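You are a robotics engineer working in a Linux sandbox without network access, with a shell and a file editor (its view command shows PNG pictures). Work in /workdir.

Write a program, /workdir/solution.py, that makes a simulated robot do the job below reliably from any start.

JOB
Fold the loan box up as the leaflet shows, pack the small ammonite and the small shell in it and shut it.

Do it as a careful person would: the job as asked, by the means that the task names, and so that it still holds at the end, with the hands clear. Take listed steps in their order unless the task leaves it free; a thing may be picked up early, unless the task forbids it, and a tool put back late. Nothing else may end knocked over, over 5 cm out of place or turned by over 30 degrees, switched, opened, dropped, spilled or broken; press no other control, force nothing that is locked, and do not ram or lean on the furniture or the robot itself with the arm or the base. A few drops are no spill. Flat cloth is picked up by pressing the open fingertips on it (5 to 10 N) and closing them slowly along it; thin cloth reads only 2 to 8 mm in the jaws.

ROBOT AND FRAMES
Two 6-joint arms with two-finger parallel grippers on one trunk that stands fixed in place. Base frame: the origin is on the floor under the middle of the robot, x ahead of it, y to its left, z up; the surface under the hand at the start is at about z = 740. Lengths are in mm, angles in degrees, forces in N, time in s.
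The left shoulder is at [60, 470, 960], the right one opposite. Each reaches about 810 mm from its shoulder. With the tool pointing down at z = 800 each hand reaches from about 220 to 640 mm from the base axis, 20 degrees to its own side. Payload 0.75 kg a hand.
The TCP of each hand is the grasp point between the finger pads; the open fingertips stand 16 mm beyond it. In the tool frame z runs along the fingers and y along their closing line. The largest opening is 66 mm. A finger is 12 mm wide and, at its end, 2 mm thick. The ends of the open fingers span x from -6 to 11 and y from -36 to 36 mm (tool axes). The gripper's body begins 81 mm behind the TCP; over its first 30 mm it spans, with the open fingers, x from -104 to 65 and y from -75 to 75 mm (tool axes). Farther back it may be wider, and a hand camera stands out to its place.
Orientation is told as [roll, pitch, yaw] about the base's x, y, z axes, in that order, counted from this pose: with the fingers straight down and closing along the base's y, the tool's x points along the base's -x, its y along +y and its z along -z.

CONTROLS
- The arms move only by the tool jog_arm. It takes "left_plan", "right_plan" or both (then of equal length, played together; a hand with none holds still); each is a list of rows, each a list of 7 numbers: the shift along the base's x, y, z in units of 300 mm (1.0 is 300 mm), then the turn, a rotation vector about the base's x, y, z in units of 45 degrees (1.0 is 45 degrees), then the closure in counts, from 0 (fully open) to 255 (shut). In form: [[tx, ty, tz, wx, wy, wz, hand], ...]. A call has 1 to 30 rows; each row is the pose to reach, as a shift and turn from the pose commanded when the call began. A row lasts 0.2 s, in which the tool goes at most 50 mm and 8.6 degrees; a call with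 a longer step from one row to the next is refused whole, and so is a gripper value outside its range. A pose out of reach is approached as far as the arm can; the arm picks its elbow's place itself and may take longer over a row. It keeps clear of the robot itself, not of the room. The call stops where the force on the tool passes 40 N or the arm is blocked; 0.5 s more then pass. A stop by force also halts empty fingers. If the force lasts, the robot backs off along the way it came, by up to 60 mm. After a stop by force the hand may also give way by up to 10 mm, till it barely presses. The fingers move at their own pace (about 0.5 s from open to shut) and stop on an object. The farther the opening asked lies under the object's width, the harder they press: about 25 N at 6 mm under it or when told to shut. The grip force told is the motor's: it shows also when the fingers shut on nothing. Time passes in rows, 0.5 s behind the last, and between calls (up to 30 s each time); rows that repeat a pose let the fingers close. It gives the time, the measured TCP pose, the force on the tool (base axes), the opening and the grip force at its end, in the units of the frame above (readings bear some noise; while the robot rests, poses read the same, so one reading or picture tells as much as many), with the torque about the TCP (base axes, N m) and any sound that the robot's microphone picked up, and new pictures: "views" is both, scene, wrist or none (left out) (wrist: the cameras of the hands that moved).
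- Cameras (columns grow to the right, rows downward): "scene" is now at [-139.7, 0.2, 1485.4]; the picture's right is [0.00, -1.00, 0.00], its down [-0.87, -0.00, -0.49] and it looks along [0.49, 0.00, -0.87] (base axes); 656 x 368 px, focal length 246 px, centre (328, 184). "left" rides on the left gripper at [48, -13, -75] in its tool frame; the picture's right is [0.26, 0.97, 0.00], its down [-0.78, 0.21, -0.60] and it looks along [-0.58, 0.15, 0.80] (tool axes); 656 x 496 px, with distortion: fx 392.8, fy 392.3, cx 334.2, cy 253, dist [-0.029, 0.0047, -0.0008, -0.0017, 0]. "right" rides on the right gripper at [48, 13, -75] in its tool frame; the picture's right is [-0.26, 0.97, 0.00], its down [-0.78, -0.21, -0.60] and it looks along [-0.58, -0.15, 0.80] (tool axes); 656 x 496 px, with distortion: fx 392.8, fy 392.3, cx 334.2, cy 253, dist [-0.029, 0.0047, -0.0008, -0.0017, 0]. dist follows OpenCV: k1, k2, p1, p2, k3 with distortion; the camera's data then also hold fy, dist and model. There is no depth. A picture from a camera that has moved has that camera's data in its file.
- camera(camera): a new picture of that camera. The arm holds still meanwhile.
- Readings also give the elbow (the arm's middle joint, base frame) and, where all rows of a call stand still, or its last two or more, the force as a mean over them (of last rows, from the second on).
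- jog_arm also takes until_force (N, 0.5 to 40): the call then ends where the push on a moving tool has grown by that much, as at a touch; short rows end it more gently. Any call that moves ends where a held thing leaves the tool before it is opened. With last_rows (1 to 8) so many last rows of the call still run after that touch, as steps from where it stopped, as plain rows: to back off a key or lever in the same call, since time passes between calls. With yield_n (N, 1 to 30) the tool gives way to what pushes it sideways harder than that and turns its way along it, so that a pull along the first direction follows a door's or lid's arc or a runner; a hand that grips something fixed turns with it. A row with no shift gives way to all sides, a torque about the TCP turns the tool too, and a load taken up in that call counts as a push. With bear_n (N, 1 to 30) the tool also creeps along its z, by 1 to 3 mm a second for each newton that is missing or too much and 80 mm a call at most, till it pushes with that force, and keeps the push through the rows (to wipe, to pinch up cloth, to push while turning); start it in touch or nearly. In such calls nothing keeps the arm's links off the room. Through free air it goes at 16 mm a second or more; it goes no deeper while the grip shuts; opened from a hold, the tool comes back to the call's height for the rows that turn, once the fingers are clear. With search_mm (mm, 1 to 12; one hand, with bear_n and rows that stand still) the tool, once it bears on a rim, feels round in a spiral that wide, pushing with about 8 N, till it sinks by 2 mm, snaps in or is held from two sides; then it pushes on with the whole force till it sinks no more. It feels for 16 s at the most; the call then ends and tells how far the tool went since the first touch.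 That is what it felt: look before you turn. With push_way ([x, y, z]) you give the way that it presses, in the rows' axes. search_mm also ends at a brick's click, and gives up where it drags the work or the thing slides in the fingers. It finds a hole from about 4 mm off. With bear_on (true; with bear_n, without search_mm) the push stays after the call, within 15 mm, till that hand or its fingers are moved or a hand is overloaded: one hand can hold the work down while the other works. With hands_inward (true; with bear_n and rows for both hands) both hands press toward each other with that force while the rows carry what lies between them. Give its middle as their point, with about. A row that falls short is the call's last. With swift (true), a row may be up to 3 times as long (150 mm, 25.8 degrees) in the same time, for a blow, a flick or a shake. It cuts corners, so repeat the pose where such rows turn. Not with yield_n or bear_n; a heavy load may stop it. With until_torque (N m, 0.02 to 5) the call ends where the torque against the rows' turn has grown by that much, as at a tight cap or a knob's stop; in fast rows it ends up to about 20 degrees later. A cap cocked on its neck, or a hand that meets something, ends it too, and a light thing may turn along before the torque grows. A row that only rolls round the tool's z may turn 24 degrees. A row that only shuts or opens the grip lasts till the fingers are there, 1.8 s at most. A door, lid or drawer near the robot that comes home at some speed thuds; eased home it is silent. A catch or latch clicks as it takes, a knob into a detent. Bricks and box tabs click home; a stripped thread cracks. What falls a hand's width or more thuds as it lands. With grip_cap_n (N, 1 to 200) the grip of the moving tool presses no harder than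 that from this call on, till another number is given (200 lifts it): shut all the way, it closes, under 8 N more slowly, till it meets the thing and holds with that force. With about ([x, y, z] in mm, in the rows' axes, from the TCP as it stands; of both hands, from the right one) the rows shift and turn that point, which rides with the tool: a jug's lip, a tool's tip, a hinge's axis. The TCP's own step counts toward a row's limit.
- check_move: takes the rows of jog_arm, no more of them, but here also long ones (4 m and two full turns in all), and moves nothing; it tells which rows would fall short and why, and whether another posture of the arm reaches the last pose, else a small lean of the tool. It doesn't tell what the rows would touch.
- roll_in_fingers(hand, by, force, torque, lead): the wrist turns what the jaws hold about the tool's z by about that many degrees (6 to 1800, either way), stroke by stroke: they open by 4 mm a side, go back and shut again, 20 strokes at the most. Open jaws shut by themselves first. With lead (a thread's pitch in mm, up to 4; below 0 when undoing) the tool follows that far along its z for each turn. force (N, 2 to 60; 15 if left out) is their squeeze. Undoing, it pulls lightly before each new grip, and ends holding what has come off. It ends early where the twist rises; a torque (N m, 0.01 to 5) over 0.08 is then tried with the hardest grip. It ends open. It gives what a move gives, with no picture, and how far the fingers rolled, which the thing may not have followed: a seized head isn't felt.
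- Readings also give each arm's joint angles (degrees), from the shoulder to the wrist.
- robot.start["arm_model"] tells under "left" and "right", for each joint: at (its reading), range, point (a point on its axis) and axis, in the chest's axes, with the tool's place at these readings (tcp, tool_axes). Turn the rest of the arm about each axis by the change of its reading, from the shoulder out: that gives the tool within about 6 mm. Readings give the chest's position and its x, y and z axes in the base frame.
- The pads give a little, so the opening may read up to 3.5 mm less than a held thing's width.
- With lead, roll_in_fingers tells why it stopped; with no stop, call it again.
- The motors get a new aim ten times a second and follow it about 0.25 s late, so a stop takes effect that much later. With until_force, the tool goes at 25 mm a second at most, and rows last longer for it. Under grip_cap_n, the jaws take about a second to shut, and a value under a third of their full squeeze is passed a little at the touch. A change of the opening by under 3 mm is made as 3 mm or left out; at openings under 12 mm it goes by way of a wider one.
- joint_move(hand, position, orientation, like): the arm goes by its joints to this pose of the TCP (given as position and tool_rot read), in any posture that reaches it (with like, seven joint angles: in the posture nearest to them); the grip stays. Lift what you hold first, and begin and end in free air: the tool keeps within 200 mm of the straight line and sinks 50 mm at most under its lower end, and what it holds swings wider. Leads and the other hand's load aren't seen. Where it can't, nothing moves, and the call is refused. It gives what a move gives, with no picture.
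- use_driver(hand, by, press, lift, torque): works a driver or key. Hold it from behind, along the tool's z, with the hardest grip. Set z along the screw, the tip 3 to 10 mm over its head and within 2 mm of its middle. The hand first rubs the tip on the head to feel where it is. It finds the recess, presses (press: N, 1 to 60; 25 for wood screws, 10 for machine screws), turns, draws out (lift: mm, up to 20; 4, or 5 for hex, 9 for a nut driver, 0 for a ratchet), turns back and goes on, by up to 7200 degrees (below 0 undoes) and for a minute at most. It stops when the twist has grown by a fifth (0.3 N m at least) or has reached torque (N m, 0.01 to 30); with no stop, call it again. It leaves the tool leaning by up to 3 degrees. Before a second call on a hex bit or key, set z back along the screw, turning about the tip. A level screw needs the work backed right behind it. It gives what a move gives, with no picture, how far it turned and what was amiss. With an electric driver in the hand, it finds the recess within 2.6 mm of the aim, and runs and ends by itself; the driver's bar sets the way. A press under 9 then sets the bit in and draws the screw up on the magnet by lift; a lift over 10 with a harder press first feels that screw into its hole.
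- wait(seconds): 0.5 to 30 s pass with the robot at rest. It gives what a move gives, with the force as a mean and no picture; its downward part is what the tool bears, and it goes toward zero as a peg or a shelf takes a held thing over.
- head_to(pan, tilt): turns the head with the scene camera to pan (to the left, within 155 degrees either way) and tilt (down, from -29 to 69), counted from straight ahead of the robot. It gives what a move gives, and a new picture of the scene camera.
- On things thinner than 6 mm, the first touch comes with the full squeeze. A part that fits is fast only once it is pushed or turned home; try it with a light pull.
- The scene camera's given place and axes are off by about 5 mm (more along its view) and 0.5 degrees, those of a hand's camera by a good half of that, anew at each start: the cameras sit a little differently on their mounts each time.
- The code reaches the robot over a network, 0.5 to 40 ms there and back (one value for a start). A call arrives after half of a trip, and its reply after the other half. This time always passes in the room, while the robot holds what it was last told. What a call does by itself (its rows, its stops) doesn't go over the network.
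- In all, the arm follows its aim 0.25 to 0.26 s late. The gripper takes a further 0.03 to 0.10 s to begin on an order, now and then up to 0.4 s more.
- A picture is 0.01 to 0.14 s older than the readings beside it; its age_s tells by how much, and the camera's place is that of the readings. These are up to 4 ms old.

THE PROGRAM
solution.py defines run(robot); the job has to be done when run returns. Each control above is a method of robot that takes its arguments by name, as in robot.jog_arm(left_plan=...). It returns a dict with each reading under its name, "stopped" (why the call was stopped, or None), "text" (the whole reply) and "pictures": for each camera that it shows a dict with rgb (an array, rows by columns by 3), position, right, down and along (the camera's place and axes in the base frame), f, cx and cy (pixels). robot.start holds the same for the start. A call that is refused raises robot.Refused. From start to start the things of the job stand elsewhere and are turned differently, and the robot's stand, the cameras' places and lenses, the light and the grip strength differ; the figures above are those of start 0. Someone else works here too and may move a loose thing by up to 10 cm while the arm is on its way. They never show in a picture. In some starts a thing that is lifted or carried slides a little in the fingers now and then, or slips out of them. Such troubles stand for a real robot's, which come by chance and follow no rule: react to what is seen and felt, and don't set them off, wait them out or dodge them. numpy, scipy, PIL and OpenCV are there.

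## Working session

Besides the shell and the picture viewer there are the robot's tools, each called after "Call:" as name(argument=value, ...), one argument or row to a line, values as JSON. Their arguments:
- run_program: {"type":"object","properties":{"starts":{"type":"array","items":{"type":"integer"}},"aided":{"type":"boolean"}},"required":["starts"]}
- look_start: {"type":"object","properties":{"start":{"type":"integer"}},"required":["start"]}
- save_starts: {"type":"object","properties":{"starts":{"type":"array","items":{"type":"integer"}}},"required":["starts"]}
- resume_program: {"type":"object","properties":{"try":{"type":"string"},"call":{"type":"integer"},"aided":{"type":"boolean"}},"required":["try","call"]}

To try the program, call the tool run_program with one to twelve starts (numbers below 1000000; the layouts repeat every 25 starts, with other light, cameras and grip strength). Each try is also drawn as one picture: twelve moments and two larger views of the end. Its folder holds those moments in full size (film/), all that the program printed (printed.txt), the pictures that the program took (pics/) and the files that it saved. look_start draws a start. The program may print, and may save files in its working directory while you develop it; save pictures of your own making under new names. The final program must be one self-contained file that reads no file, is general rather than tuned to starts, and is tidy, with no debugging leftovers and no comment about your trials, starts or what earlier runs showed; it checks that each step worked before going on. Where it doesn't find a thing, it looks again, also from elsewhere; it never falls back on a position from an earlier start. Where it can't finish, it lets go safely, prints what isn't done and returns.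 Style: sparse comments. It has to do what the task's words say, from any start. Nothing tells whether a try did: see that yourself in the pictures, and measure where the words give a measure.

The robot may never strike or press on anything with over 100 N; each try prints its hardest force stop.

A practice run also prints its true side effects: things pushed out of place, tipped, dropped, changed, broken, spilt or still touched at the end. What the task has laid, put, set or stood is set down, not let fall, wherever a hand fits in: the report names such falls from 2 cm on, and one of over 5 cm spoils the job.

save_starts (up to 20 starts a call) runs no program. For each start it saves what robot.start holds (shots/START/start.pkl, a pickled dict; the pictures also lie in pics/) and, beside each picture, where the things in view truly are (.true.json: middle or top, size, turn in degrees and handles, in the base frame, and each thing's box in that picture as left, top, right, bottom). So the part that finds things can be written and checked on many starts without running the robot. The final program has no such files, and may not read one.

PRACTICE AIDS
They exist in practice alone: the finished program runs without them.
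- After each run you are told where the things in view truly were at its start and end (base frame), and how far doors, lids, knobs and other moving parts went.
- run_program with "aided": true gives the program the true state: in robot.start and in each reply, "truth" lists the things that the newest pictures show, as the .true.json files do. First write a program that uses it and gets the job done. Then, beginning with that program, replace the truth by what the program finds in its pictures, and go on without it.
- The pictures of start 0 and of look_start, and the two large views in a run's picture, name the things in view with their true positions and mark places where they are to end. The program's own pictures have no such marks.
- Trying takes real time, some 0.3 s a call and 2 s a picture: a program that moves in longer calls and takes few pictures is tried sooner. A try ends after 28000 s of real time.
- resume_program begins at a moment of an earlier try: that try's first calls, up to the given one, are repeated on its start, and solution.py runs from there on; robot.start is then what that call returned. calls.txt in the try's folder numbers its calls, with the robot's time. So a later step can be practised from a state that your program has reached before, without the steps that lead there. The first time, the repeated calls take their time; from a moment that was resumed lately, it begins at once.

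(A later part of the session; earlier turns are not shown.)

```bash
cd /workdir && sed -n '/== s6/,$p' runs/062_start65/log.txt | cut -c1-230 | head -120
```

```text
== s6 call 286 t=609
  287 travel   l tip[ -43.5 -148.    89.6] e[ 1.4 -0.2 -1.8] F[-0.1  0.9  1.2] g43.2
  288 bend_rim   l tip[ -46.4 -105.2   35.9] e[-1.4  1.3  1. ] F[ 1.6 -1.8  1.2] g43.2
  289 bend_rim   l tip[ -46.6 -105.9   34.9] e[-1.5  0.5  0. ] F[-2.7  1.9 -2.6] g43.2
  290 bend_rim   l tip[ -45.1 -105.4   36.1] e[-0.1  0.9  1.2] F[-2.3  0.8 -2.4] g43.2
  291 bend_rim front=45 top=2 inner=10  l tip[ -45.1 -106.    35.8] e[-0.1  0.4  0.9] F[-1.2  0.7 -0.4] g2.3
  292 bend_rim front=4 top=86 inner=22  l tip[ -45.1 -118.6    5.9] e[-0.3 -1.7 -2.8] F[ 4.1 -5.7  4.7] g3.1
  293 bend_rim top=88 
  294 bend_rim front=35 top=58 inner=12  l tip[ -45.2 -109.5   30.5] e[-0.3 -0.4  0.3] F[-2.5  2.3  0.1] g2.5
  295 bend_rim front=25 top=50  l tip[ -46.4 -108.9   31.1] e[-1.4  0.   0.9] F[-1.3  3.  -0.1] g30.6
  296 bend_rim   l tip[-47.8 -93.7 105.9] e[-2.8  0.8  2.2] F[-0.1 -0.6 -1.1] g30.6
 see298 l 30 ok 219 223 1 box[2.7 5.2] -0.3 front=25~0(25) top=49~4(50) inner=14~4(13) NBE=87~3(84) FBE=89~2(83)
  300 roll_rim FFE=91 
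  301 roll_rim front=88 top=44 NFE=100 FS=71 FFE=101 
  302 insist   l tip[-47.8 -52.   60.9] e[-2.7 -0.1  1.5] F[ 2.3 -3.3  2.1] g52.3 r tip[-0.3 36.4  4.2] e[-0.   0.3 -0.8] F[-0.4 -2.9 23.4] g20.2
  303 insist front=90 top=53 inner=16 NS=76 NFE=108 FS=75 FFE=109  l tip[-47.9 -49.1  55.7] e[-2.7  0.8  3.4] F[ 1.3 -3.   2.7] g49.1 r tip[-0.3 36.4  4.2] e[-0.   0.3 -0.8] F[-1.1 -0.2 23.1] g20.2
  304 insist front=94 inner=24 NS=79 NFE=115 FS=78 FFE=116  l tip[-48.2 -45.   54.7] e[-3.   4.9 10.3] F[ 3.5 -3.9 10.3] g43.8 r tip[-0.2 36.3  4.2] e[ 0.1  0.3 -0.8] F[-0.3 -2.8 19.2] g19.9
  305 insist top=48 inner=32 FFE=118  l tip[-48.3 -43.   56.2] e[-3.   7.7 17.6] F[ 4.9 -4.4 17.1] g40.2 r tip[-0.2 36.5  4.1] e[ 0.1  0.4 -0.9] F[-1.5 -2.8 19. ] g19.8
  306 insist inner=35 NFE=117 FS=80  l tip[-48.2 -40.7  55.7] e[-2.8 11.7 26.9] F[ 7.2 -7.6 21.9] g36.1 r tip[-0.2 36.4  4.1] e[ 0.1  0.4 -0.9] F[-2.4 -2.  19.1] g19.5
  307 insist   l tip[-48.7 -37.8  54.9] e[-3.  17.2 34. ] F[ 2.3  0.7 30.5] g29.8 r tip[-0.3 36.4  4.1] e[-0.   0.4 -0.9] F[-2.4 -2.8 18.1] g19.2
  308 insist top=52 inner=30 NS=81  l tip[-48.8 -37.5  54.7] e[-3.1 20.3 42.8] F[ 4.5 -1.  37.5] g29.6 r tip[-0.4 36.7  4.1] e[-0.1  0.7 -0.9] F[-2.8 -3.2 18. ] g19.0
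  309 insist top=57 inner=25 FFE=120  l tip[-49.2 -39.9  54.5] e[-3.2 22.6 46.7] F[ 2.5  2.7 27.6] g17.0 r tip[-0.4 36.7  4.1] e[-0.1  0.7 -0.9] F[-1.2 -1.3 20.8] g18.9
  310 insist inner=23 NFE=119  l tip[-49.6 -43.9  54.1] e[-3.7 20.7 46.3] F[ 3.4 -1.5 28. ] g3.1 r tip[-0.4 36.7  4.2] e[-0.1  0.7 -0.8] F[-2.3 -2.3 18.9] g18.7
  311 let_go top=65 inner=19 NS=83 NFE=121 FS=83 FFE=122  r tip[ 0.6 36.6 32. ] e[ 0.8  0.6 -3. ] F[-1.5 -2.  -1.7] g12.0
  312 seat_tabs front=92 top=68  r tip[ 62.6 -66.6  61.4] e[ 0.5 -1.9 -0.6] F[1.3 4.1 0. ] g0.0
  313 seat_tabs NS=85 FS=85  r tip[ 61.4 -66.8  61.9] e[-0.6 -2.1 -0.2] F[0.  0.8 0.7] g0.0
  314 seat_tabs   r tip[ 61.9 -63.4  62. ] e[-0.2  1.  -0.1] F[-0.5 -2.7 -0.4] g0.0
  315 seat_tabs top=72 inner=15  r tip[ 62.4 -64.1  51.6] e[ 0.4  0.4 -0.5] F[ 0.4 -1.2  9. ] g0.0
  316 insist top=82 NS=92 FS=92  l tip[-50.  -46.2  48.6] e[-4.2 18.4 40.7] F[ 2.2  1.9 17.9] g0.0 r tip[ 62.2 -64.7  50.6] e[ 0.3 -0.2 -1.5] F[-0.6 -1.1  9.6] g0.0
  317 insist   l tip[-50.  -46.2  48.6] e[-4.2 18.4 40.7] F[ 2.4  1.5 17.8] g0.0 r tip[ 62.2 -64.7  50.5] e[ 0.3 -0.2 -1.6] F[-1.3 -0.8 11.4] g0.0
  318 insist   l tip[-50.  -46.2  48.6] e[-4.2 18.4 40.7] F[ 1.6  0.1 18.7] g0.0 r tip[ 62.2 -64.7  50.5] e[ 0.3 -0.2 -1.6] F[-1.9 -0.2 10.6] g0.0
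  319 insist inner=12  l tip[-50.  -46.3  48.5] e[-4.2 18.3 40.6] F[ 1.3  0.1 18. ] g0.0 r tip[ 62.4 -64.8  50.3] e[ 0.4 -0.2 -1.8] F[-1.9 -2.1 16.4] g0.0
  320 insist top=86 inner=9  l tip[-50.  -46.3  48.4] e[-4.2 18.3 40.5] F[ 1.   1.8 18. ] g0.0 r tip[ 62.8 -64.7  49.9] e[ 0.8 -0.1 -2.2] F[-4.1 -5.2 22.3] g0.0
  321 insist box=(374,1,-177)  l tip[-50.5 -44.   49.2] e[-4.6 20.6 41.4] F[ 1.1  5.1 18.1] g10.7 r tip[ 62.9 -64.9  49.9] e[ 0.9 -0.3 -2.2] F[-3.9 -5.  21.6] g0.0
  322 insist   l tip[-50.4 -43.9  49.2] e[-4.5 20.7 41.4] F[ 1.5  3.5 20.2] g10.7 r tip[ 62.8 -64.5  50. ] e[ 0.8 -0.  -2.1] F[-1.5 -1.1  7.5] g0.0
  323 insist   l tip[-50.7 -49.1  48.5] e[-4.9 15.6 40.6] F[ 2.6 -2.  20.4] g0.0 r tip[ 62.5 -64.2  50. ] e[ 0.6  0.3 -2.1] F[-1.5 -4.3 11.5] g0.0
  324 insist   l tip[-50.7 -49.1  48.5] e[-4.9 15.6 40.6] F[ 2.6 -1.  20.2] g0.0 r tip[ 62.5 -64.2  50. ] e[ 0.6  0.3 -2.1] F[-0.5 -2.5 12. ] g0.0
  325 insist   l tip[-50.7 -49.   48.5] e[-4.9 15.7 40.6] F[ 3.3 -0.4 20.6] g0.0 r tip[ 62.7 -64.1  49.9] e[ 0.7  0.4 -2.2] F[-0.9 -0.2 17.6] g0.0
  326 insist   l tip[-50.8 -48.9  48.4] e[-5.  15.8 40.5] F[ 3.1 -0.7 20.4] g0.0 r tip[ 62.7 -64.2  49.7] e[ 0.7  0.4 -2.4] F[-2.5 -3.6 25.7] g0.0
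  327 insist inner=7 box=(376,3,-176)  l tip[-51.1 -46.2  48.8] e[-5.2 18.3 41. ] F[ 3.   1.5 19.2] g11.1 r tip[ 62.7 -64.6  49.7] e[ 0.7  0.  -2.4] F[-3.7 -4.  25.4] g0.0
  328 insist   l tip[-51.  -46.1  48.9] e[-5.1 18.4 41.1] F[ 3.3  1.2 21.6] g11.1 r tip[ 62.7 -63.5  49.9] e[ 0.7  1.  -2.1] F[-1.  -1.6  7. ] g0.0
  329 insist   l tip[-51.5 -50.5  48.4] e[-5.7 14.3 40.5] F[ 5.2 -1.7 20. ] g0.0 r tip[ 62.4 -63.1  50.1] e[ 0.4  1.4 -2. ] F[-1.  -2.7 12.2] g0.0
  330 insist FFE=120  l tip[-51.5 -50.4  48.4] e[-5.7 14.4 40.5] F[ 4.2 -2.1 20.1] g0.0 r tip[ 62.4 -63.1  50.1] e[ 0.4  1.4 -2. ] F[-2.  -2.1 11.6] g0.0
  331 insist   l tip[-51.5 -50.4  48.4] e[-5.7 14.4 40.5] F[ 3.9 -1.3 19.8] g0.0 r tip[ 62.4 -63.1  50. ] e[ 0.4  1.5 -2.1] F[-2.5 -4.8 15.9] g0.0
  332 insist   l tip[-51.6 -50.3  48.4] e[-5.8 14.5 40.5] F[ 4.5 -0.7 19.6] g0.0 r tip[ 62.5 -63.1  49.9] e[ 0.5  1.5 -2.2] F[-3.9 -5.1 22.6] g0.0
  333 insist   l tip[-51.6 -47.2  48.8] e[-5.7 17.4 41. ] F[ 1.6  0.9 18.6] g11.1 r tip[ 62.7 -63.3  49.9] e[ 0.6  1.3 -2.2] F[-3.5 -3.6 22.2] g0.0
  334 insist   l tip[-51.4 -45.2  49.1] e[-5.4 19.4 41.2] F[ 0.5  2.7 18.8] g14.8 r tip[ 62.7 -63.2  50. ] e[ 0.6  1.4 -2.1] F[-2.3 -0.8 19.9] g0.0
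  335 insist box=(379,7,-172)  l tip[-51.5 -43.8  49.5] e[-5.6 20.7 41.7] F[ 1.4  3.8 17.6] g27.9 r tip[ 63.  -63.3  50. ] e[ 0.9  1.3 -2.1] F[-1.4 -0.4 19.1] g0.0
  336 seat_tabs top=82 inner=16 NFE=118 FFE=118  r tip[ 63.6  98.6 101.8] e[-0.5  3.1 -0.3] F[ 0.4 -2.5 -0.3] g0.0
  337 seat_tabs front=56 top=52 NS=82 NFE=87 FS=81 FFE=87 box=(379,3,-173)  l tip[-48.1 -66.6  80. ] e[-3.  -0.9  2. ] F[ 0.1 -0.  -1.4] g29.6
  338 travel front=54 top=50 
 see339 l 30 ok 258 262 41 box[2.7 4.3] -0.3 front=53~0(54) top=52~15(50) inner=65~19(16) FBE=90~3(84)
  340 travel NS=92 NFE=89 box=(375,2,-174) 
  341 hold FBE=86 
  344 hold NBE=88 FBE=88 
  345 hold FBE=90 
 see348 l 30 ok 163 188 11 box[3.3 5.1] -0.1 inner=65~3(16)
  349 travel FS=79 
  350 roll_rim front=52 
  351 roll_rim front=87 top=48 back=2 FFE=95 
  352 insist top=46 tilt=2  l tip[-44.9 -50.6  62.1] e[0.2 1.2 2.6] F[ 2.2 -3.1  1.5] g52.0 r tip[-8.6 34.6 15.7] e[-4.1 -2.8 10.5] F[ 1.1  0.3 36.6] g17.7
  353 insist front=90 inner=24 NBE=86 FFE=100  l tip[-45.5 -47.6  56.3] e[-0.3  2.4  4. ] F[ 1.7 -3.5  2.4] g48.9 r tip[-8.3 34.5 15.6] e[-3.8 -2.9 10.4] F[-1.2 -1.4 30.7] g17.2
  354 insist top=44 inner=42 back=0 FS=81 tilt=0  l tip[-45.8 -47.1  51.5] e[-0.8  3.   7.1] F[ 3.1 -4.   8.4] g43.9 r tip[-8.2 34.7 15.4] e[-3.7 -2.7 10.2] F[ 1.3  1.3 33.5] g16.6
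  355 insist top=39 inner=57  l tip[-45.7 -46.9  49. ] e[-0.5  4.1 10.4] F[ 4.2 -6.2 13.1] g41.9 r tip[-8.1 34.7 15.3] e[-3.6 -2.7 10.1] F[ 1.6  0.8 33.2] g16.2
  356 insist   l tip[-45.9 -47.   48.2] e[-0.6  5.7 19.3] F[ 7.2 -8.6 20.8] g41.9 r tip[-8.  34.7 15.3] e[-3.5 -2.8 10.1] F[ 1.1 -0.3 31.8] g16.0
  357 insist inner=62 FS=83  l tip[-46.  -49.4  48. ] e[-0.8  6.3 27. ] F[ 6.3 -7.9 29.5] g36.7 r tip[-8.  34.8 15.2] e[-3.5 -2.6 10. ] F[ 0.4 -0.  31.8] g15.9
   [358] stopped in row 2 (left hand): the force on the tool passed its limit at 44 N (the readings are from after the stop); the commanded pose is now the mea
  358 insist top=46 inner=53 FBE=92  l tip[-46.4 -52.2  49.1] e[-1.1  6.3 37.2] F[ 1.8 -2.3  4.4] g41.0 r tip[-7.6 34.5 16. ] e[-3.2 -2.9 10.8] F[1.  0.6 0.8] g16.6
  359 withdraw front=54 top=50 inner=32 FFE=87 FBE=96 box=(377,-1,-175) 
  360 withdraw NS=83 NBE=73 FS=74 FBE=87 box=(374,-2,-175) 
 see362 l 30 ok 222 222 16 box[3.  4.6] -0.3 front=53~0(54) top=52~15(50) inner=65~20(32) NBE=87~3(73) FBE=91~2(87)
  363 travel NS=92 NBE=69 box=(361,0,-176) 
  364 hold FBE=90 box=(365,1,-177) 
  365 hold FBE=88 
  366 hold NS=87 NBE=67 FBE=86 box=(371,1,-177) 
  367 hold NS=82 NBE=70 
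   [368] stopped in row 2 (right hand): the force on the tool passed its limit at 40 N (the readings are from after the stop); the commanded pose is now the me
  368 hold NFE=87 box=(372,3,-177) 
  370 withdraw NS=79 FBE=78 box=(387,26,175) 
 see372 l 30 ok 258 263 67 box[2.5 2.5] -0.1 front=51~0(53) top=51~10(50) inner=61~14(32) NBE=88~3(70) FBE=89~2(78)
  374 hold box=(390,26,176) 
 see380 l 30 ok 189 199 1 box[3. 3.] -0.6 inner=60~3(32) NBE=88~3(70) FBE=88~2(77)
  382 roll_rim top=58 inner=35 
  383 roll_rim front=89 top=43 inner=30 NFE=97 FFE=107 
  384 insist front=91 top=41 NFE=99  l tip[-45.9 -50.9  60.1] e[-0.8  1.   0.6] F[ 2.7 -3.9  2.3] g52.0 r tip[ 4.3 38.8  4.2] e[ 0.4  0.4 -0.7] F[ 0.7 -0.3 22.1] g20.7
  385 insist inner=32 FS=77  l tip[-45.6 -49.2  53.2] e[-0.5  0.8  1. ] F[ 1.4 -3.1  1.7] g49.0 r tip[ 4.8 38.8  4.2] e[ 0.9  0.4 -0.7] F[ 0.4  1.3 20.5] g19.8
  386 insist top=37 inner=49 FS=79  l tip[-45.9 -48.3  51.1] e[-0.7  1.9  6.6] F[ 6.6 -5.3  9.8] g43.7 r tip[ 4.8 38.9  4.2] e[ 0.9  0.5 -0.8] F[ 1.1  0.2 20.4] g19.2
  387 insist top=35 inner=56 FS=81 FFE=109  l tip[-46.1 -46.9  51.8] e[-0.8  4.1 13.2] F[ 8.3 -8.  18.2] g40.7 r tip[ 4.9 39.   4.1] e[ 1.   0.6 -0.9] F[-0.2  1.5 20. ] g18.7
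  388 insist inner=59 NS=81  l tip[-46.2 -46.7  51.1] e[-0.9  6.1 22.1] F[ 12.1 -10.1  25.4] g40.0 r tip[ 4.9 39.   4. ] e[ 1.   0.6 -1. ] F[ 0.9  0.5 19.8] g18.3
  389 insist   l tip[-46.7 -47.7  51. ] e[-1.3  8.  30.1] F[ 8.4 -6.8 34.8] g38.0 r tip[ 4.8 39.1  4. ] e[ 0.9  0.7 -1. ] F[-0.1 -0.5 18.4] g18.2
   [390] stopped in row 2 (left hand): the force on the tool passed its limit at 44 N (the readings are from after the stop); the commanded pose is now the mea
  390 insist top=42 inner=47 FFE=98  l tip[-48.5 -49.8  54.1] e[-3.2  8.6 42.2] F[0.3 0.4 7. ] g28.3 r tip[ 5.  39.1  4.7] e[ 1.1  0.7 -0.3] F[1.2 4.  5.8] g17.9
  391 withdraw front=54 top=50 inner=32 NFE=88 FFE=87 
  392 withdraw NS=79 FS=79 FBE=70 box=(400,51,173) 
 see394 l 30 ok 287 289 36 box[0.9 2.5] -0.6 front=52~0(53) top=49~8(50) inner=55~12(32) NBE=88~3(70) FBE=86~2(70)
  395 travel FS=88 box=(406,51,173) 
  397 hold NBE=68 FS=91 FBE=67 box=(408,53,172) 
  398 hold NBE=70 FFE=89 
 see401 l 30 ok 180 191 21 box[0.6 1.1] -0.3 inner=55~3(32) NBE=88~3(70) FBE=86~3(66)
  403 roll_rim front=56 top=58 inner=35 
  404 roll_rim front=88 top=46 inner=31 NFE=98 
  405 insist front=90 top=44 NFE=101  l tip[-47.1 -52.9  59.6] e[-1.9 -1.   0.2] F[ 2.2 -2.9  1.3] g52.3 r tip[ 8.2 41.3  7.1] e[-0.2  2.7  2.2] F[ 2.   1.9 30.6] g18.7
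  406 insist   l tip[-47.2 -50.7  54.2] e[-2.2 -0.7  1.8] F[ 3.  -3.6  2.2] g49.4 r tip[ 8.3 41.2  7.1] e[-0.1  2.6  2.2] F[ 2.6  1.6 26.4] g18.6
  407 insist top=36 inner=56 NS=81 FBE=65 box=(410,53,172)  l tip[-48.  -51.5  48.2] e[-2.9 -1.3  3.7] F[ 6.7 -4.2  8.7] g43.4 r tip[ 7.9 41.2  7. ] e[-0.5  2.5  2.1] F[ 2.6  0.7 29.5] g18.5
  408 insist top=33 inner=67 NFE=99  l tip[-48.4 -51.5  46.7] e[-3.3 -0.3  8.1] F[ 7.7 -4.8 14.3] g41.5 r tip[ 7.3 41.3  6.9] e[-1.   2.6  2. ] F[ 1.2  1.7 26.4] g17.9
  409 insist top=30 inner=77 NS=83 NFE=97  l tip[-48.9 -52.4  43.6] e[-3.6  0.5 14.7] F[10.7 -6.5 19.9] g40.3 r tip[ 7.1 41.4  6.6] e[-1.2  2.8  1.7] F[ 0.4  2.2 25.8] g17.8
  410 insist top=48 inner=89 NS=85 NFE=93 NBE=68  l tip[-51.3 -58.1  28.8] e[-6.  -2.2  7.9] F[ 0.1 -1.2 13.6] g29.5 r tip[ 6.7 41.7  6.7] e[-1.6  3.1  1.8] F[ 1.   2.9 28.7] g17.0
  411 insist top=53 inner=100 <90.5 53.3 100.3 tab 27.8,7.7 G3.3>  l tip[-51.  -60.3  17.8] e[-5.7 -1.6  5.9] F[-0.6  0.3  9.1] g25.4 r tip[ 6.2 42.1  6.7] e[-2.1  3.5  1.8] F[ 2.8  3.9 31.5] g16.6
  412 insist top=59 inner=110 NS=87 NFE=91 <90.5 59.0 109.6 tab 15.7,3.0 G8.1>  l tip[-50.7 -65.   14.4] e[-5.3 -1.4  6.5] F[-5.5  2.2  3.2] g15.7 r tip[ 6.  42.2  6.8] e[-2.2  3.6  1.9] F[ 2.5  3.6 30.5] g16.2
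  413 insist top=65 inner=115 <90.3 64.7 115.1 tab 6.2,1.5 G10.9>  l tip[-50.6 -69.   13.1] e[-5.3 -3.4  5.2] F[-4.6  1.8  2.8] g8.6 r tip[ 5.8 42.4  6.7] e[-2.5  3.7  1.8] F[ 2.2  4.4 29.4] g16.2
  414 let_go NBE=70 FBE=70 <90.2 64.9 114.9 tab 6.2,1.5 G10.7>  r tip[ 4.9 41.8 29.2] e[-3.6  3.3 -5.7] F[-1.4 -1.3 -2.2] g12.1
  !415 ['lock_front', 'seat_tabs', 'move'] right apart 21 platform 69 card 66 q2+3.3 q3+0.5
  415 seat_tabs  <90.2 65.1 114.7 tab 6.3,1.5 G11.2>  r tip[ 68.3 -34.2  69.6] e[ 6.4 30.5  7.5] F[-0.7 -1.7 -0.4] g0.0
  !416 ['lock_front', 'seat_tabs', 'settle'] right apart 33 platform 69 card 76 q2+3.3 q3+0.5
  416 seat_tabs  <90.2 65.1 114.7 tab 6.3,1.5 G10.5>  r tip[ 68.8 -34.8  81.7] e[ 6.8 30.  19.7] F[0.4 2.9 0.7] g0.0
  !417 ['lock_front', 'seat_tabs', 'settle'] right apart 33 platform 69 card 76 q2+3.3 q3+0.5
  417 seat_tabs  <90.2 65.1 114.7 tab 6.3,1.5 G10.7>  r tip[ 68.9 -34.7  84.1] e[ 6.9 30.1 22. ] F[0.5 3.1 1.3] g0.0
  !418 ['lock_front', 'seat_tabs', 'settle'] right apart 33 platform 69 card 76 q2+3.3 q3+0.5
  418 seat_tabs  <90.2 65.2 114.6 tab 6.3,1.5 G10.8>  r tip[ 68.9 -35.   85.2] e[ 6.9 29.8 23.2] F[1.1 2.8 1.1] g0.0
  !419 ['lock_front', 'seat_tabs', 'settle'] right apart 33 platform 69 card 76 q2+3.3 q3+0.5
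```

```bash
cd /workdir && sed -n '/== s3/,/== s6/p' runs/062_start65/log.txt | grep -v "turn_ear  \|travel  \|pry  " | cut -c1-200
```

```text
== s3 call 120 t=254
 see126 r 30 ok 151 153 0 box[1.2 3.8] -0.7
  133 pry FS=60  l tip[ 46.2 -12.4   4. ] e[ 1.  -1.1 -0.8] F[ 7.9 -1.  22.2] g20.2 r tip[-73.1   0.1  48.2] e[ 0.8  4.5 -0.7] F[-12.2  -2.2   8.1] g66.0
  134 pry FS=27  l tip[ 46.3 -12.7   4.3] e[ 1.  -1.4 -0.5] F[ 0.3  1.8 21. ] g20.3 r tip[-83.8  -5.2  60.6] e[ 1.3 -0.5  3.3] F[3.8 2.3 0.4] g66.0
  135 sweep   r tip[-105.4   -6.8   15.1] e[-0.1 -2.1  4.7] F[4.2 2.8 1.2] g66.0
  136 sweep FS=136 FFE=-3 FBE=-3  r tip[-45.1  -5.3  31.5] e[ 0.4 -0.6  5.9] F[-4.4 -2.2  6. ] g14.2
  137 sweep FS=138 FFE=-7 FBE=-7 
  138 sweep FS=80 FFE=-1 FBE=-1  r tip[-67.8  -4.5  45.2] e[-0.5  0.1  4. ] F[4.2 2.7 1.1] g55.0
  139 sweep   r tip[-73.6  -7.1  91.1] e[-1.4 -2.5  4.9] F[-2.8 -2.  -1. ] g55.0
 see141 r 30 ok 141 148 1 box[1.8 3.5] -0.4 FS=80~0(80) FFE=-1~0(-1) FBE=1~0(-1)
  147 drag box=(387,1,-177) 
 see149 r 30 ok 184 182 5 box[2.8 5.1] -0.8
  155 drag box=(389,2,-178) 
 see157 r 30 ok 188 189 3 box[3.3 4.9] -0.0
 see163 r 30 ok 206 206 0 box[3.7 4.6] -0.1
  170 pry NS=47  l tip[-44.  -14.1   4.3] e[ 0.4 -2.2 -0.5] F[-6.5 -0.6 27.7] g18.9 r tip[83.3 -3.1 40.5] e[ 9.4  1.2 -8.1] F[13.2  2.2  5.2] g66.0
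  171 pry NS=20  l tip[-44.1 -13.9   4.1] e[ 0.4 -2.  -0.7] F[ 1.3 -2.6 27.6] g18.9 r tip[85.5 -4.7 56.7] e[ 0.6  0.  -0.3] F[-0.8 -2.5 -1.2] g66.0
  172 sweep   r tip[104.5  -2.6  11. ] e[-0.7  2.2  0.9] F[-0.4 -0.4  0.5] g66.0
  173 sweep NS=140 NFE=-8 NBE=-8  r tip[43.3 -5.7 29.7] e[-1.9 -0.9  4.4] F[ 6.4  6.  11.1] g14.8
  174 sweep NFE=-14 NBE=-14 
  175 sweep NS=82 NFE=-1 NBE=-1  r tip[65.9 -4.1 40.6] e[-1.3  0.6 -0.2] F[-1.7 -2.7 -0.5] g55.6
  176 sweep   r tip[69.  -7.  88.6] e[-3.1 -2.2  2.7] F[-0.7 -1.7 -0.4] g55.6
 see178 r 30 ok 152 150 0 box[3.  4.3] 0.1 NS=81~0(82) NFE=-1~0(-1) NBE=-1~0(-1)
== s4 call 178 t=382
  179 let_go box=(391,1,-178) 
  187 drag box=(372,-2,-179) 
 see189 r 30 ok 193 201 1 box[2.4 5.3] 0.1
 see194 r 30 ok 242 254 1 box[3.5 5.4] -0.1
  201 turn_ear FS=86 FBE=1  r tip[-82.3 102.2  24.6] e[ 0.4  0.6 -0.6] F[ 1.4 -0.2  1.4] g2.1
  202 turn_ear FBE=149  r tip[-64.7  34.5  28. ] e[ 0.6 -0.   1.6] F[4.6 5.  1.1] g2.1
  204 turn_ear FBE=88  r tip[-47.4  66.8  27.4] e[-0.  -0.1 -0.2] F[-2.8 -3.4  0.8] g2.0
  205 turn_ear FS=80  r tip[-46.7  68.3  26.4] e[ 0.6  1.4 -1.2] F[-1.1 -0.3 -1.3] g26.0
 see208 r 30 ok 256 268 4 box[3.4 4.8] 0.1 FBE=92~21(87)
  216 turn_ear NS=85  r tip[ 84.5 104.9  20. ] e[ 1.2  3.1 -5.1] F[-1.   1.4 -0.2] g2.1
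  217 turn_ear front=-4 top=2 inner=3 NBE=149  r tip[65.  31.1 27.2] e[-0.2 -3.2  0.9] F[-0.1 -0.2 -0.8] g2.2
  219 turn_ear front=-2 inner=1 NBE=88  r tip[45.1 66.8 26.9] e[-2.2 -0.1 -0.8] F[-2.1 -3.  -2.2] g2.1
  220 turn_ear top=0 NS=82  r tip[45.7 67.6 26.8] e[-1.7  0.6 -0.8] F[-0.7 -1.8 -0.6] g26.1
 see223 r 30 ok 270 268 3 box[3.5 4.8] -0.3 NBE=84~26(87)
 see230 l 30 ok 290 289 1 box[3.4 5.2] -0.2
  237 turn_ear front=0 FS=86  l tip[ -83.8 -101.7   26.2] e[-0.5 -0.1  1. ] F[ 0.8 -0.2  0.8] g2.0
  238 turn_ear FFE=150  l tip[-65.4 -33.2  28.5] e[0.  1.3 2.2] F[ 3.8 -3.9 -0.4] g2.1
  240 turn_ear FFE=89  l tip[-47.2 -66.   28.5] e[0.2 0.9 0.8] F[-3.5  3.  -1.7] g2.0
  241 turn_ear FS=81 FFE=87  l tip[-47.8 -65.5  30. ] e[-0.4  1.5  2.4] F[-2.8  3.8 -1.7] g26.0
 see244 l 30 ok 301 293 4 box[2.4 5.5] -0.2 FFE=92~21(87)
  248 turn_ear NS=85  l tip[  83.5 -102.3   22.8] e[ 0.2 -0.6 -2.4] F[-1.9 -0.5 -0.1] g2.1
  249 turn_ear back=-2 lid=3 NFE=150  l tip[ 65.  -32.   28.1] e[-0.3  2.5  1.7] F[ 1.7 -3.1 -1.2] g2.2
  251 turn_ear lid=1 NFE=88  l tip[ 45.6 -66.3  28.1] e[-1.7  0.6  0.5] F[-1.3  2.4 -1. ] g2.1
  252 turn_ear NS=82  l tip[ 46.  -65.5  28.7] e[-1.3  1.3  1.1] F[-3.   2.8 -0.9] g26.1
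 see255 l 30 ok 302 300 2 box[2.5 5. ] -0.2 NFE=86~25(88) FBE=90~2(87)
== s5 call 255 t=550
   [259] stopped in row 2 (right hand): the force on the tool passed its limit at 40 N (the readings are from after the stop); the commanded pose is now the me
  259 hold back=0 
  261 withdraw NS=71 NBE=84 FS=69 FBE=83 
 see263 l 30 ok 345 347 35 box[2.5 5.3] -0.3 front=-1~1(0) inner=2~3(0) FBE=90~2(83)
 see265 l 30 ok 201 199 4 box[3.9 5.7] -0.2 inner=2~3(0)
 see271 l 30 ok 292 292 1 box[3.2 5.5] -0.2 NBE=87~3(84) FBE=87~2(83)
  278 pry front=17 top=15 inner=33  l tip[   8.  -104.7   45.3] e[ 7.8 13.6 -0.1] F[ 0.2 -4.7 -0.2] g66.0 r tip[-0.4 36.5  4.4] e[ 0.2  0.1 -0.6] F[ 1.5  6.4 22.8] g20.2
  279 pry front=2 top=2 inner=13  l tip[  -0.2 -130.5   52.5] e[-0.2  0.2  0.1] F[-2.5  3.2 -0.7] g66.0 r tip[-0.5 36.5  4.3] e[ 0.2  0.1 -0.7] F[-1.   0.7 22.6] g20.2
  280 sweep   l tip[   0.  -145.4    8.2] e[ 0.   1.7 -0.1] F[ 0.1 -0.   0.9] g66.0
  281 sweep front=78 top=11 inner=25  l tip[ -2.4 -46.7  91.3] e[-2.4  1.5  2.2] F[ 2.6 -3.4  1.9] g39.3
  283 sweep front=43 top=4 inner=14  l tip[   0.7 -103.9   61.4] e[ 0.7 -0.  -0.6] F[-2.4  2.9 -2. ] g66.0
  284 sweep   l tip[  -1.7 -108.7  108. ] e[-1.7  0.1  0.9] F[-0.2 -0.3 -1.7] g66.0
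 see286 l 30 ok 232 238 1 box[2.8 4.9] -0.3 front=43~0(43) inner=14~2(14) NBE=87~3(84) FBE=88~2(83)
== s6 call 286 t=609
```

```bash
cd /workdir && sed -n '/== s5/,/== s7/p' runs/062_start66/log.txt | grep -v "turn_ear  \|travel  \|pry  " | cut -c1-200 | head -70; for r in runs/059_* runs/06[12]_*; do echo $r $(grep -A2 "roll_rim front=\(8\|9\)" $r/log.txt | head -3 | sed 's/l tip.*//'); done
```

```text
== s5 call 246 t=525
  248 travel back=0 lid=0 NS=92 NBE=89 FBE=90 box=(369,0,178) 
  253 hold FS=78 FBE=93 
 see256 l 30 ok 289 296 10 box[6.6 6.2] 0.6 FBE=90~3(93)
  263 pry front=9 top=12 inner=11 NS=83 NBE=87 FS=76 FBE=111 box=(364,-15,177)  l tip[   4.8 -116.6   39.5] e[ 4.5  1.9 -5.9] F[-0.7 -8.1 -0.1] g65.1 r tip[ 0.6 33.9  5.5] e[ 3.8 -2.4  0.4] F[ 1.5  3.
  264 pry front=1 top=0 inner=0  l tip[  -0.5 -130.2   52.2] e[-0.5  0.5 -0.2] F[-2.4  1.9 -0.7] g64.2 r tip[ 0.7 33.8  5.5] e[ 3.9 -2.5  0.4] F[ 0.4 -2.4 24.7] g19.5
  265 sweep   l tip[   1.3 -147.     8. ] e[ 1.4  0.1 -0.3] F[-0.9  0.4  1.6] g64.2
  266 sweep   l tip[  4.1 -43.4  88.7] e[ 4.   5.  -0.3] F[ 2.9 -2.9  0.2] g38.8
  268 sweep   l tip[   0.5 -103.    61. ] e[ 0.5  0.9 -1.1] F[-1.9  2.3 -1.3] g64.8
  269 sweep   l tip[   0.7 -109.1  106.3] e[ 0.6 -0.2 -0.8] F[-0.1 -0.1 -1.5] g64.8
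 see271 l 30 ok 278 288 30 box[6.6 6.9] 0.4 front=-0~1(1) inner=0~3(0) FBE=90~3(111)
 see273 l 30 ok 169 175 1 box[6.5 7.2] 0.2 inner=0~3(0) FBE=90~3(111)
  274 let_go FBE=86 
 see282 l 30 ok 285 285 0 box[6.8 7.7] 0.4 FBE=91~2(86)
  289 pry front=16 top=19 inner=28  l tip[  10.5 -105.5   44.1] e[10.4 12.8 -1.2] F[ 0.8 -3.8 -0.3] g65.1 r tip[ 1.3 38.1  5.4] e[0.6 2.1 0.3] F[ 2.2  8.  20.9] g19.8
  290 pry front=3 top=6 inner=11  l tip[  -0.6 -131.3   51.6] e[-0.5 -0.5 -0.7] F[-2.2  1.3 -1.7] g64.8 r tip[ 1.3 38.   5.4] e[0.6 2.  0.4] F[ 0.2  0.5 23.2] g19.5
  291 sweep   l tip[  -0.3 -147.1    9.1] e[-0.2  0.   0.8] F[-0.6  1.   0.8] g64.8
  292 sweep front=79 top=13 inner=20  l tip[  0.2 -47.6  90.4] e[0.2 0.7 1.4] F[ 2.5 -4.9  0.3] g39.1
  294 sweep front=43 top=7 inner=12  l tip[  -0.3 -103.7   62.5] e[-0.2  0.1  0.4] F[-2.1  3.1 -0.9] g66.0
  295 sweep   l tip[  -0.  -108.8  106.9] e[ 0.   0.1 -0.2] F[ 1.   0.1 -1.4] g66.0
 see297 l 30 ok 244 270 1 box[6.7 7.2] 0.3 front=44~0(43) inner=14~2(12) FBE=91~2(86)
== s6 call 297 t=621
  299 bend_rim   l tip[ -43.8 -105.5   35.2] e[ 1.2  0.3 -0.3] F[ 2.5 -2.5  1.3] g43.7
  300 bend_rim inner=8  l tip[ -44.3 -105.2   34.7] e[ 0.7  0.7 -0.8] F[ 1.9 -1.6  1.8] g2.2
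  301 bend_rim front=8 top=90 inner=15  l tip[ -44.8 -118.4    7.9] e[ 0.  -1.5 -0.9] F[ 4.2 -7.9  8.8] g2.5
  302 bend_rim top=93 
  303 bend_rim front=34 top=63 inner=8  l tip[ -44.8 -110.1   28.4] e[ 0.1 -1.  -1.8] F[-3.6  1.6 -1.4] g2.2
  304 bend_rim front=29 top=52  l tip[ -45.8 -109.    28. ] e[-0.8 -0.1 -2.1] F[-2.7  2.5 -1.2] g30.1
  305 bend_rim   l tip[-46.1 -94.1 101. ] e[-1.   0.5 -2.7] F[ 1.   0.5 -1.6] g30.1
 see307 l 30 ok 225 250 0 box[6.6 6.8] 0.3 front=28~0(29) top=49~4(52) inner=14~4(9) FBE=92~2(86)
  310 roll_rim front=86 top=50 NFE=89 FFE=96 
  311 insist front=89 top=48 inner=10 NFE=93 FFE=100  l tip[-45.3 -52.6  58.5] e[-0.3 -0.7 -0.9] F[ 3.7 -3.9  3.2] g52.1 r tip[ 2.  37.2  5.4] e[0.5 2.1 0.3] F[ 0.6  1.3 24.6] g19.8
  312 insist top=58 inner=15 NFE=96 FS=79 FFE=106  l tip[-45.6 -50.1  53.6] e[-0.6 -0.1  1.3] F[ 2.7 -3.4  1.7] g49.0 r tip[ 2.  37.2  5.4] e[0.5 2.1 0.3] F[ 0.8  1.7 25.2] g19.8
  313 insist front=91 inner=29 NFE=98 FS=82 FFE=110  l tip[-46.  -48.6  50.4] e[-1.   1.4  5.9] F[ 5.5 -5.1  9.5] g43.7 r tip[ 1.9 37.2  5.3] e[0.5 2.1 0.3] F[-0.3 -0.5 22.1] g19.5
  314 insist top=54 inner=38 FS=84 FBE=88  l tip[-46.3 -48.1  50.1] e[-1.2  2.8 11.4] F[ 4.1 -5.4 13.8] g41.2 r tip[ 1.9 37.2  5.3] e[0.5 2.1 0.3] F[ 0.2  0.3 21.2] g19.5
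  315 insist top=52 inner=43  l tip[-46.5 -47.9  48.8] e[-1.3  4.8 19.9] F[ 7.1 -7.9 21.4] g40.6 r tip[ 1.8 37.4  5.3] e[0.4 2.3 0.3] F[ 0.  -0.2 22. ] g19.5
  316 insist inner=46 FS=86  l tip[-47.2 -50.5  48.4] e[-2.   5.1 27.5] F[ 7.1 -7.  33.1] g34.7 r tip[ 1.6 37.6  5.3] e[0.2 2.5 0.3] F[-0.   0.2 20.3] g19.5
   [317] stopped in row 2 (left hand): the force on the tool passed its limit at 46 N (the readings are from after the stop); the commanded pose is now the mea
  317 insist top=57 inner=40 NFE=96 FFE=106 FBE=90  l tip[-48.1 -51.7  48.9] e[-2.9  6.7 37. ] F[-0.  -0.   2.9] g33.5 r tip[ 1.8 37.1  5.8] e[0.3 2.1 0.7] F[1. 2. 5.] g19.2
  318 withdraw front=52 top=53 inner=22 NS=85 NFE=87 FS=80 FFE=86 FBE=86 
  319 withdraw NS=72 NBE=85 FS=67 
 see321 l 30 ok 233 232 21 box[7.  6.7] 1.0 front=51~0(52) top=55~15(53) inner=70~20(22) FBE=90~2(85)
  326 rest box=(366,-16,176) 
 see328 l 30 ok 194 214 1 box[6.3 6.4] 1.0 inner=70~3(22) FBE=91~2(85)
  330 roll_rim front=55 top=66 inner=26 
  331 roll_rim front=90 top=44 inner=20 NFE=105 FS=69 FFE=110 
  332 insist top=42 NS=74 NFE=102 FFE=106  l tip[-46.  -52.7  58.9] e[-1.  -0.7 -0.5] F[ 1.9 -4.1  0.5] g52.4 r tip[-0.  37.5  5.3] e[-0.4  1.3  0.2] F[-0.1  0.8 22.9] g19.8
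  333 insist front=93 top=45 NS=77 NFE=109 FS=73 FFE=114  l tip[-46.5 -48.3  55.9] e[-1.5  1.7  3.6] F[ 1.8 -2.9  3.2] g48.4 r tip[-0.  37.5  5.3] e[-0.4  1.3  0.2] F[ 0.7  1.6 22.1] g19.8
  334 insist front=96 inner=30 NFE=126 FS=76 FFE=122  l tip[-46.9 -44.5  55.2] e[-1.7  5.4 10.8] F[ 3.2 -2.5 10.2] g42.8 r tip[-0.  37.5  5.3] e[-0.4  1.3  0.2] F[ 1.1  0.1 21.5] g19.2
  335 insist inner=33 FS=78 FFE=124 FBE=88  l tip[-46.9 -43.   56.7] e[-1.6  7.7 18.1] F[ 4.7 -3.7 17.8] g39.4 r tip[-0.  37.5  5.2] e[-0.4  1.3  0.1] F[ 1.   0.6 22.8] g19.2
  336 insist inner=35  l tip[-47.2 -41.3  56. ] e[-1.8 11.2 27.1] F[ 6.9 -5.2 22.7] g36.0 r tip[-0.1 37.5  5.2] e[-0.5  1.3  0.1] F[ 0.1  1.  22. ] g19.2
  337 insist NFE=128  l tip[-47.5 -38.   55.2] e[-1.9 17.1 34.3] F[ 2.2  0.2 29.4] g30.1 r tip[-0.2 37.5  5.2] e[-0.6  1.3  0.1] F[ 0.5  1.2 22.8] g19.2
  338 insist top=51 inner=29 NS=79 FFE=126  l tip[-47.8 -36.4  55.1] e[-2.  21.3 43.2] F[ 5.1 -0.4 36.1] g27.0 r tip[-0.3 37.5  5.2] e[-0.7  1.3  0.1] F[ 0.5  1.2 21.4] g19.2
  339 insist top=55 inner=25 FS=80  l tip[-48.1 -38.4  54.5] e[-2.3 24.2 46.7] F[ 1.4  2.  27.9] g16.1 r tip[-0.2 37.5  5.2] e[-0.6  1.3  0.1] F[ 1.3  2.8 23.3] g19.2
  340 insist top=60 inner=22 NS=81 NFE=130 FFE=128  l tip[-48.7 -43.1  54. ] e[-2.8 21.6 46.1] F[ 2.8  0.7 25.8] g0.0 r tip[-0.2 37.5  5.2] e[-0.6  1.3  0.1] F[ 1.7  1.5 24.2] g19.2
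  341 let_go front=94 FS=82 FBE=86  r tip[ 1.2 36.9 32.7] e[ 0.7  0.7 -2.3] F[-1.8 -1.6 -1.9] g13.3
  342 seat_tabs top=62 FFE=130  r tip[ 62.3 -63.8  63.2] e[0.3 0.8 1.2] F[1.  4.5 0.2] g0.0
  343 seat_tabs   r tip[ 62.2 -65.1  63.4] e[ 0.2 -0.5  1.4] F[ 1.   4.8 -0.4] g0.0
  344 seat_tabs NS=83  r tip[ 61.1 -65.   62.7] e[-0.9 -0.4  0.6] F[0.4 4.6 0.9] g0.0
  345 seat_tabs top=65 inner=20 NFE=132  r tip[ 61.8 -64.   53.4] e[-0.2  0.5  1.3] F[ 0.2 -0.1  5.5] g0.0
  346 insist top=69 inner=15 FS=84  l tip[-48.7 -43.9  52.6] e[-2.8 20.8 44.7] F[ 3.4 -1.6 21.7] g0.0 r tip[ 61.8 -64.   52.9] e[-0.2  0.5  0.8] F[-0.9  1.5 10.4] g0.0
  347 insist   l tip[-48.7 -44.   52.5] e[-2.8 20.7 44.6] F[ 4.3 -1.2 21.8] g0.0 r tip[ 61.8 -64.2  52.9] e[-0.2  0.4  0.8] F[-0.9 -0.8 10.1] g0.0
  348 insist   l tip[-48.7 -44.1  52.4] e[-2.8 20.6 44.5] F[ 4.6 -1.5 21.9] g0.0 r tip[ 61.8 -64.3  52.9] e[-0.2  0.3  0.8] F[-0.1 -1.7 10.7] g0.0
  349 insist top=75 inner=10 FFE=132  l tip[-48.8 -44.2  52.1] e[-2.9 20.5 44.2] F[ 3.6 -0.5 22. ] g0.0 r tip[ 61.7 -64.2  52.2] e[-0.4  0.4  0.2] F[-2.  -2.5 16.1] g0.0
  350 insist top=79 inner=5 NS=85  l tip[-48.9 -44.2  51.8] e[-3.  20.5 43.9] F[ 4.1  0.  20.9] g0.0 r tip[ 61.6 -64.   51.8] e[-0.5  0.5 -0.2] F[-2.  -0.4 22.2] g0.0
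  351 insist top=82 inner=2 box=(368,-14,179)  l tip[-49.  -42.7  52.1] e[-3.1 22.  44.2] F[ 1.2  2.6 19.6] g10.8 r tip[ 61.8 -64.1  51.6] e[-0.3  0.5 -0.4] F[-1.9 -1.4 22. ] g0.0
  352 insist front=92 FS=86  l tip[-49.  -42.7  52. ] e[-3.1 22.  44.1] F[ 3.1  1.2 20.7] g11.2 r tip[ 61.9 -64.5  51.6] e[-0.2  0.1 -0.4] F[-0.1 -2.7 10.5] g0.0
  353 insist inner=4  l tip[-49.8 -47.1  51.5] e[-3.9 17.7 43.6] F[ 3.4 -1.6 25.9] g0.0 r tip[ 61.4 -64.1  51.7] e[-0.7  0.4 -0.3] F[-1.3 -0.4  9.7] g0.0
  354 insist NFE=134  l tip[-49.9 -47.2  51.4] e[-4.  17.6 43.5] F[ 3.9 -1.5 24.2] g0.0 r tip[ 61.4 -64.2  51.7] e[-0.7  0.3 -0.3] F[-0.2 -2.5  9.3] g0.0
  355 insist   l tip[-49.9 -47.3  51.3] e[-4.  17.5 43.4] F[ 3.1 -0.2 22.3] g0.0 r tip[ 61.4 -64.1  51.7] e[-0.7  0.4 -0.3] F[-3.5 -3.9 15.2] g0.0
runs/059_start20 282 roll_rim front=88 top=50 NFE=92 FFE=97 283 insist front=90 top=48 NFE=95 FFE=99 284 insist top=52 inner=20
runs/059_start21 290 roll_rim front=88 top=52 NFE=94 FFE=96 291 insist top=50 292 insist inner=22
runs/059_start22 287 roll_rim front=88 top=43 NFE=91 288 insist 289 insist front=90 top=40 inner=34 NFE=94 FFE=96
runs/059_start23 299 roll_rim front=87 top=54 NFE=92 FFE=95 300 insist front=90 top=52 NFE=97 FFE=99 301 insist top=58 inner=12 FS=82 FFE=101
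runs/059_start24 255 roll_rim front=86 FFE=90 256 insist front=89 top=38 NFE=91 FFE=94 257 insist top=40 inner=34
runs/059_start3
runs/059_start39 254 roll_rim front=88 NFE=91 FFE=92 255 insist front=90 NFE=94 FFE=95 256 insist top=48 inner=25
runs/059_start40 288 roll_rim front=86 top=53 NFE=92 FFE=95 289 insist front=90 top=50 NFE=96 FFE=99 290 insist top=48 inner=22
runs/059_start41 261 roll_rim front=88 top=41 NFE=90 FFE=94 262 insist 263 insist front=90 top=44 inner=29 NFE=94 FS=80 FFE=96
runs/059_start42 270 roll_rim front=87 top=47 NFE=90 FFE=94 271 insist front=89 NFE=92 272 insist front=91 top=50 inner=22 NFE=96 FFE=97
runs/059_start43 290 roll_rim front=88 top=54 NFE=93 FFE=96 291 insist top=52 NFE=95 FFE=98 292 insist front=90 top=60 inner=10 NFE=98 FS=82 FFE=101
runs/059_start44 270 roll_rim front=87 top=49 FFE=94 271 insist front=89 top=47 NFE=94 FFE=97 272 insist top=45 inner=28
runs/061_start28
runs/061_start3
runs/061_start39 240 roll_rim front=88 top=50 NFE=94 FFE=94 241 insist front=90 NFE=96 FFE=96 242 insist top=54 inner=19
runs/061_start43 274 roll_rim front=86 top=54 NFE=92 FFE=94 275 insist front=88 top=52 NFE=94 FFE=96 276 insist top=60 inner=10 NS=83 NFE=97 FFE=100
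runs/061_start50 309 roll_rim front=90 NFE=93 FFE=95 310 insist front=88 top=38 NFE=91 FFE=93 311 insist front=90 inner=36 NFE=93 FFE=95
runs/061_start61
runs/062_start28
runs/062_start3
runs/062_start53
runs/062_start61 259 roll_rim front=89 NFE=93 FFE=94 260 insist top=44 261 insist top=51 inner=22 NFE=96 FFE=97
runs/062_start65 301 roll_rim front=88 top=44 NFE=100 FS=71 FFE=101 302 insist 303 insist front=90 top=53 inner=16 NS=76 NFE=108 FS=75 FFE=109
runs/062_start66 310 roll_rim front=86 top=50 NFE=89 FFE=96 311 insist front=89 top=48 inner=10 NFE=93 FFE=100 312 insist top=58 inner=15 NFE=96 FS=79 FFE=106
```

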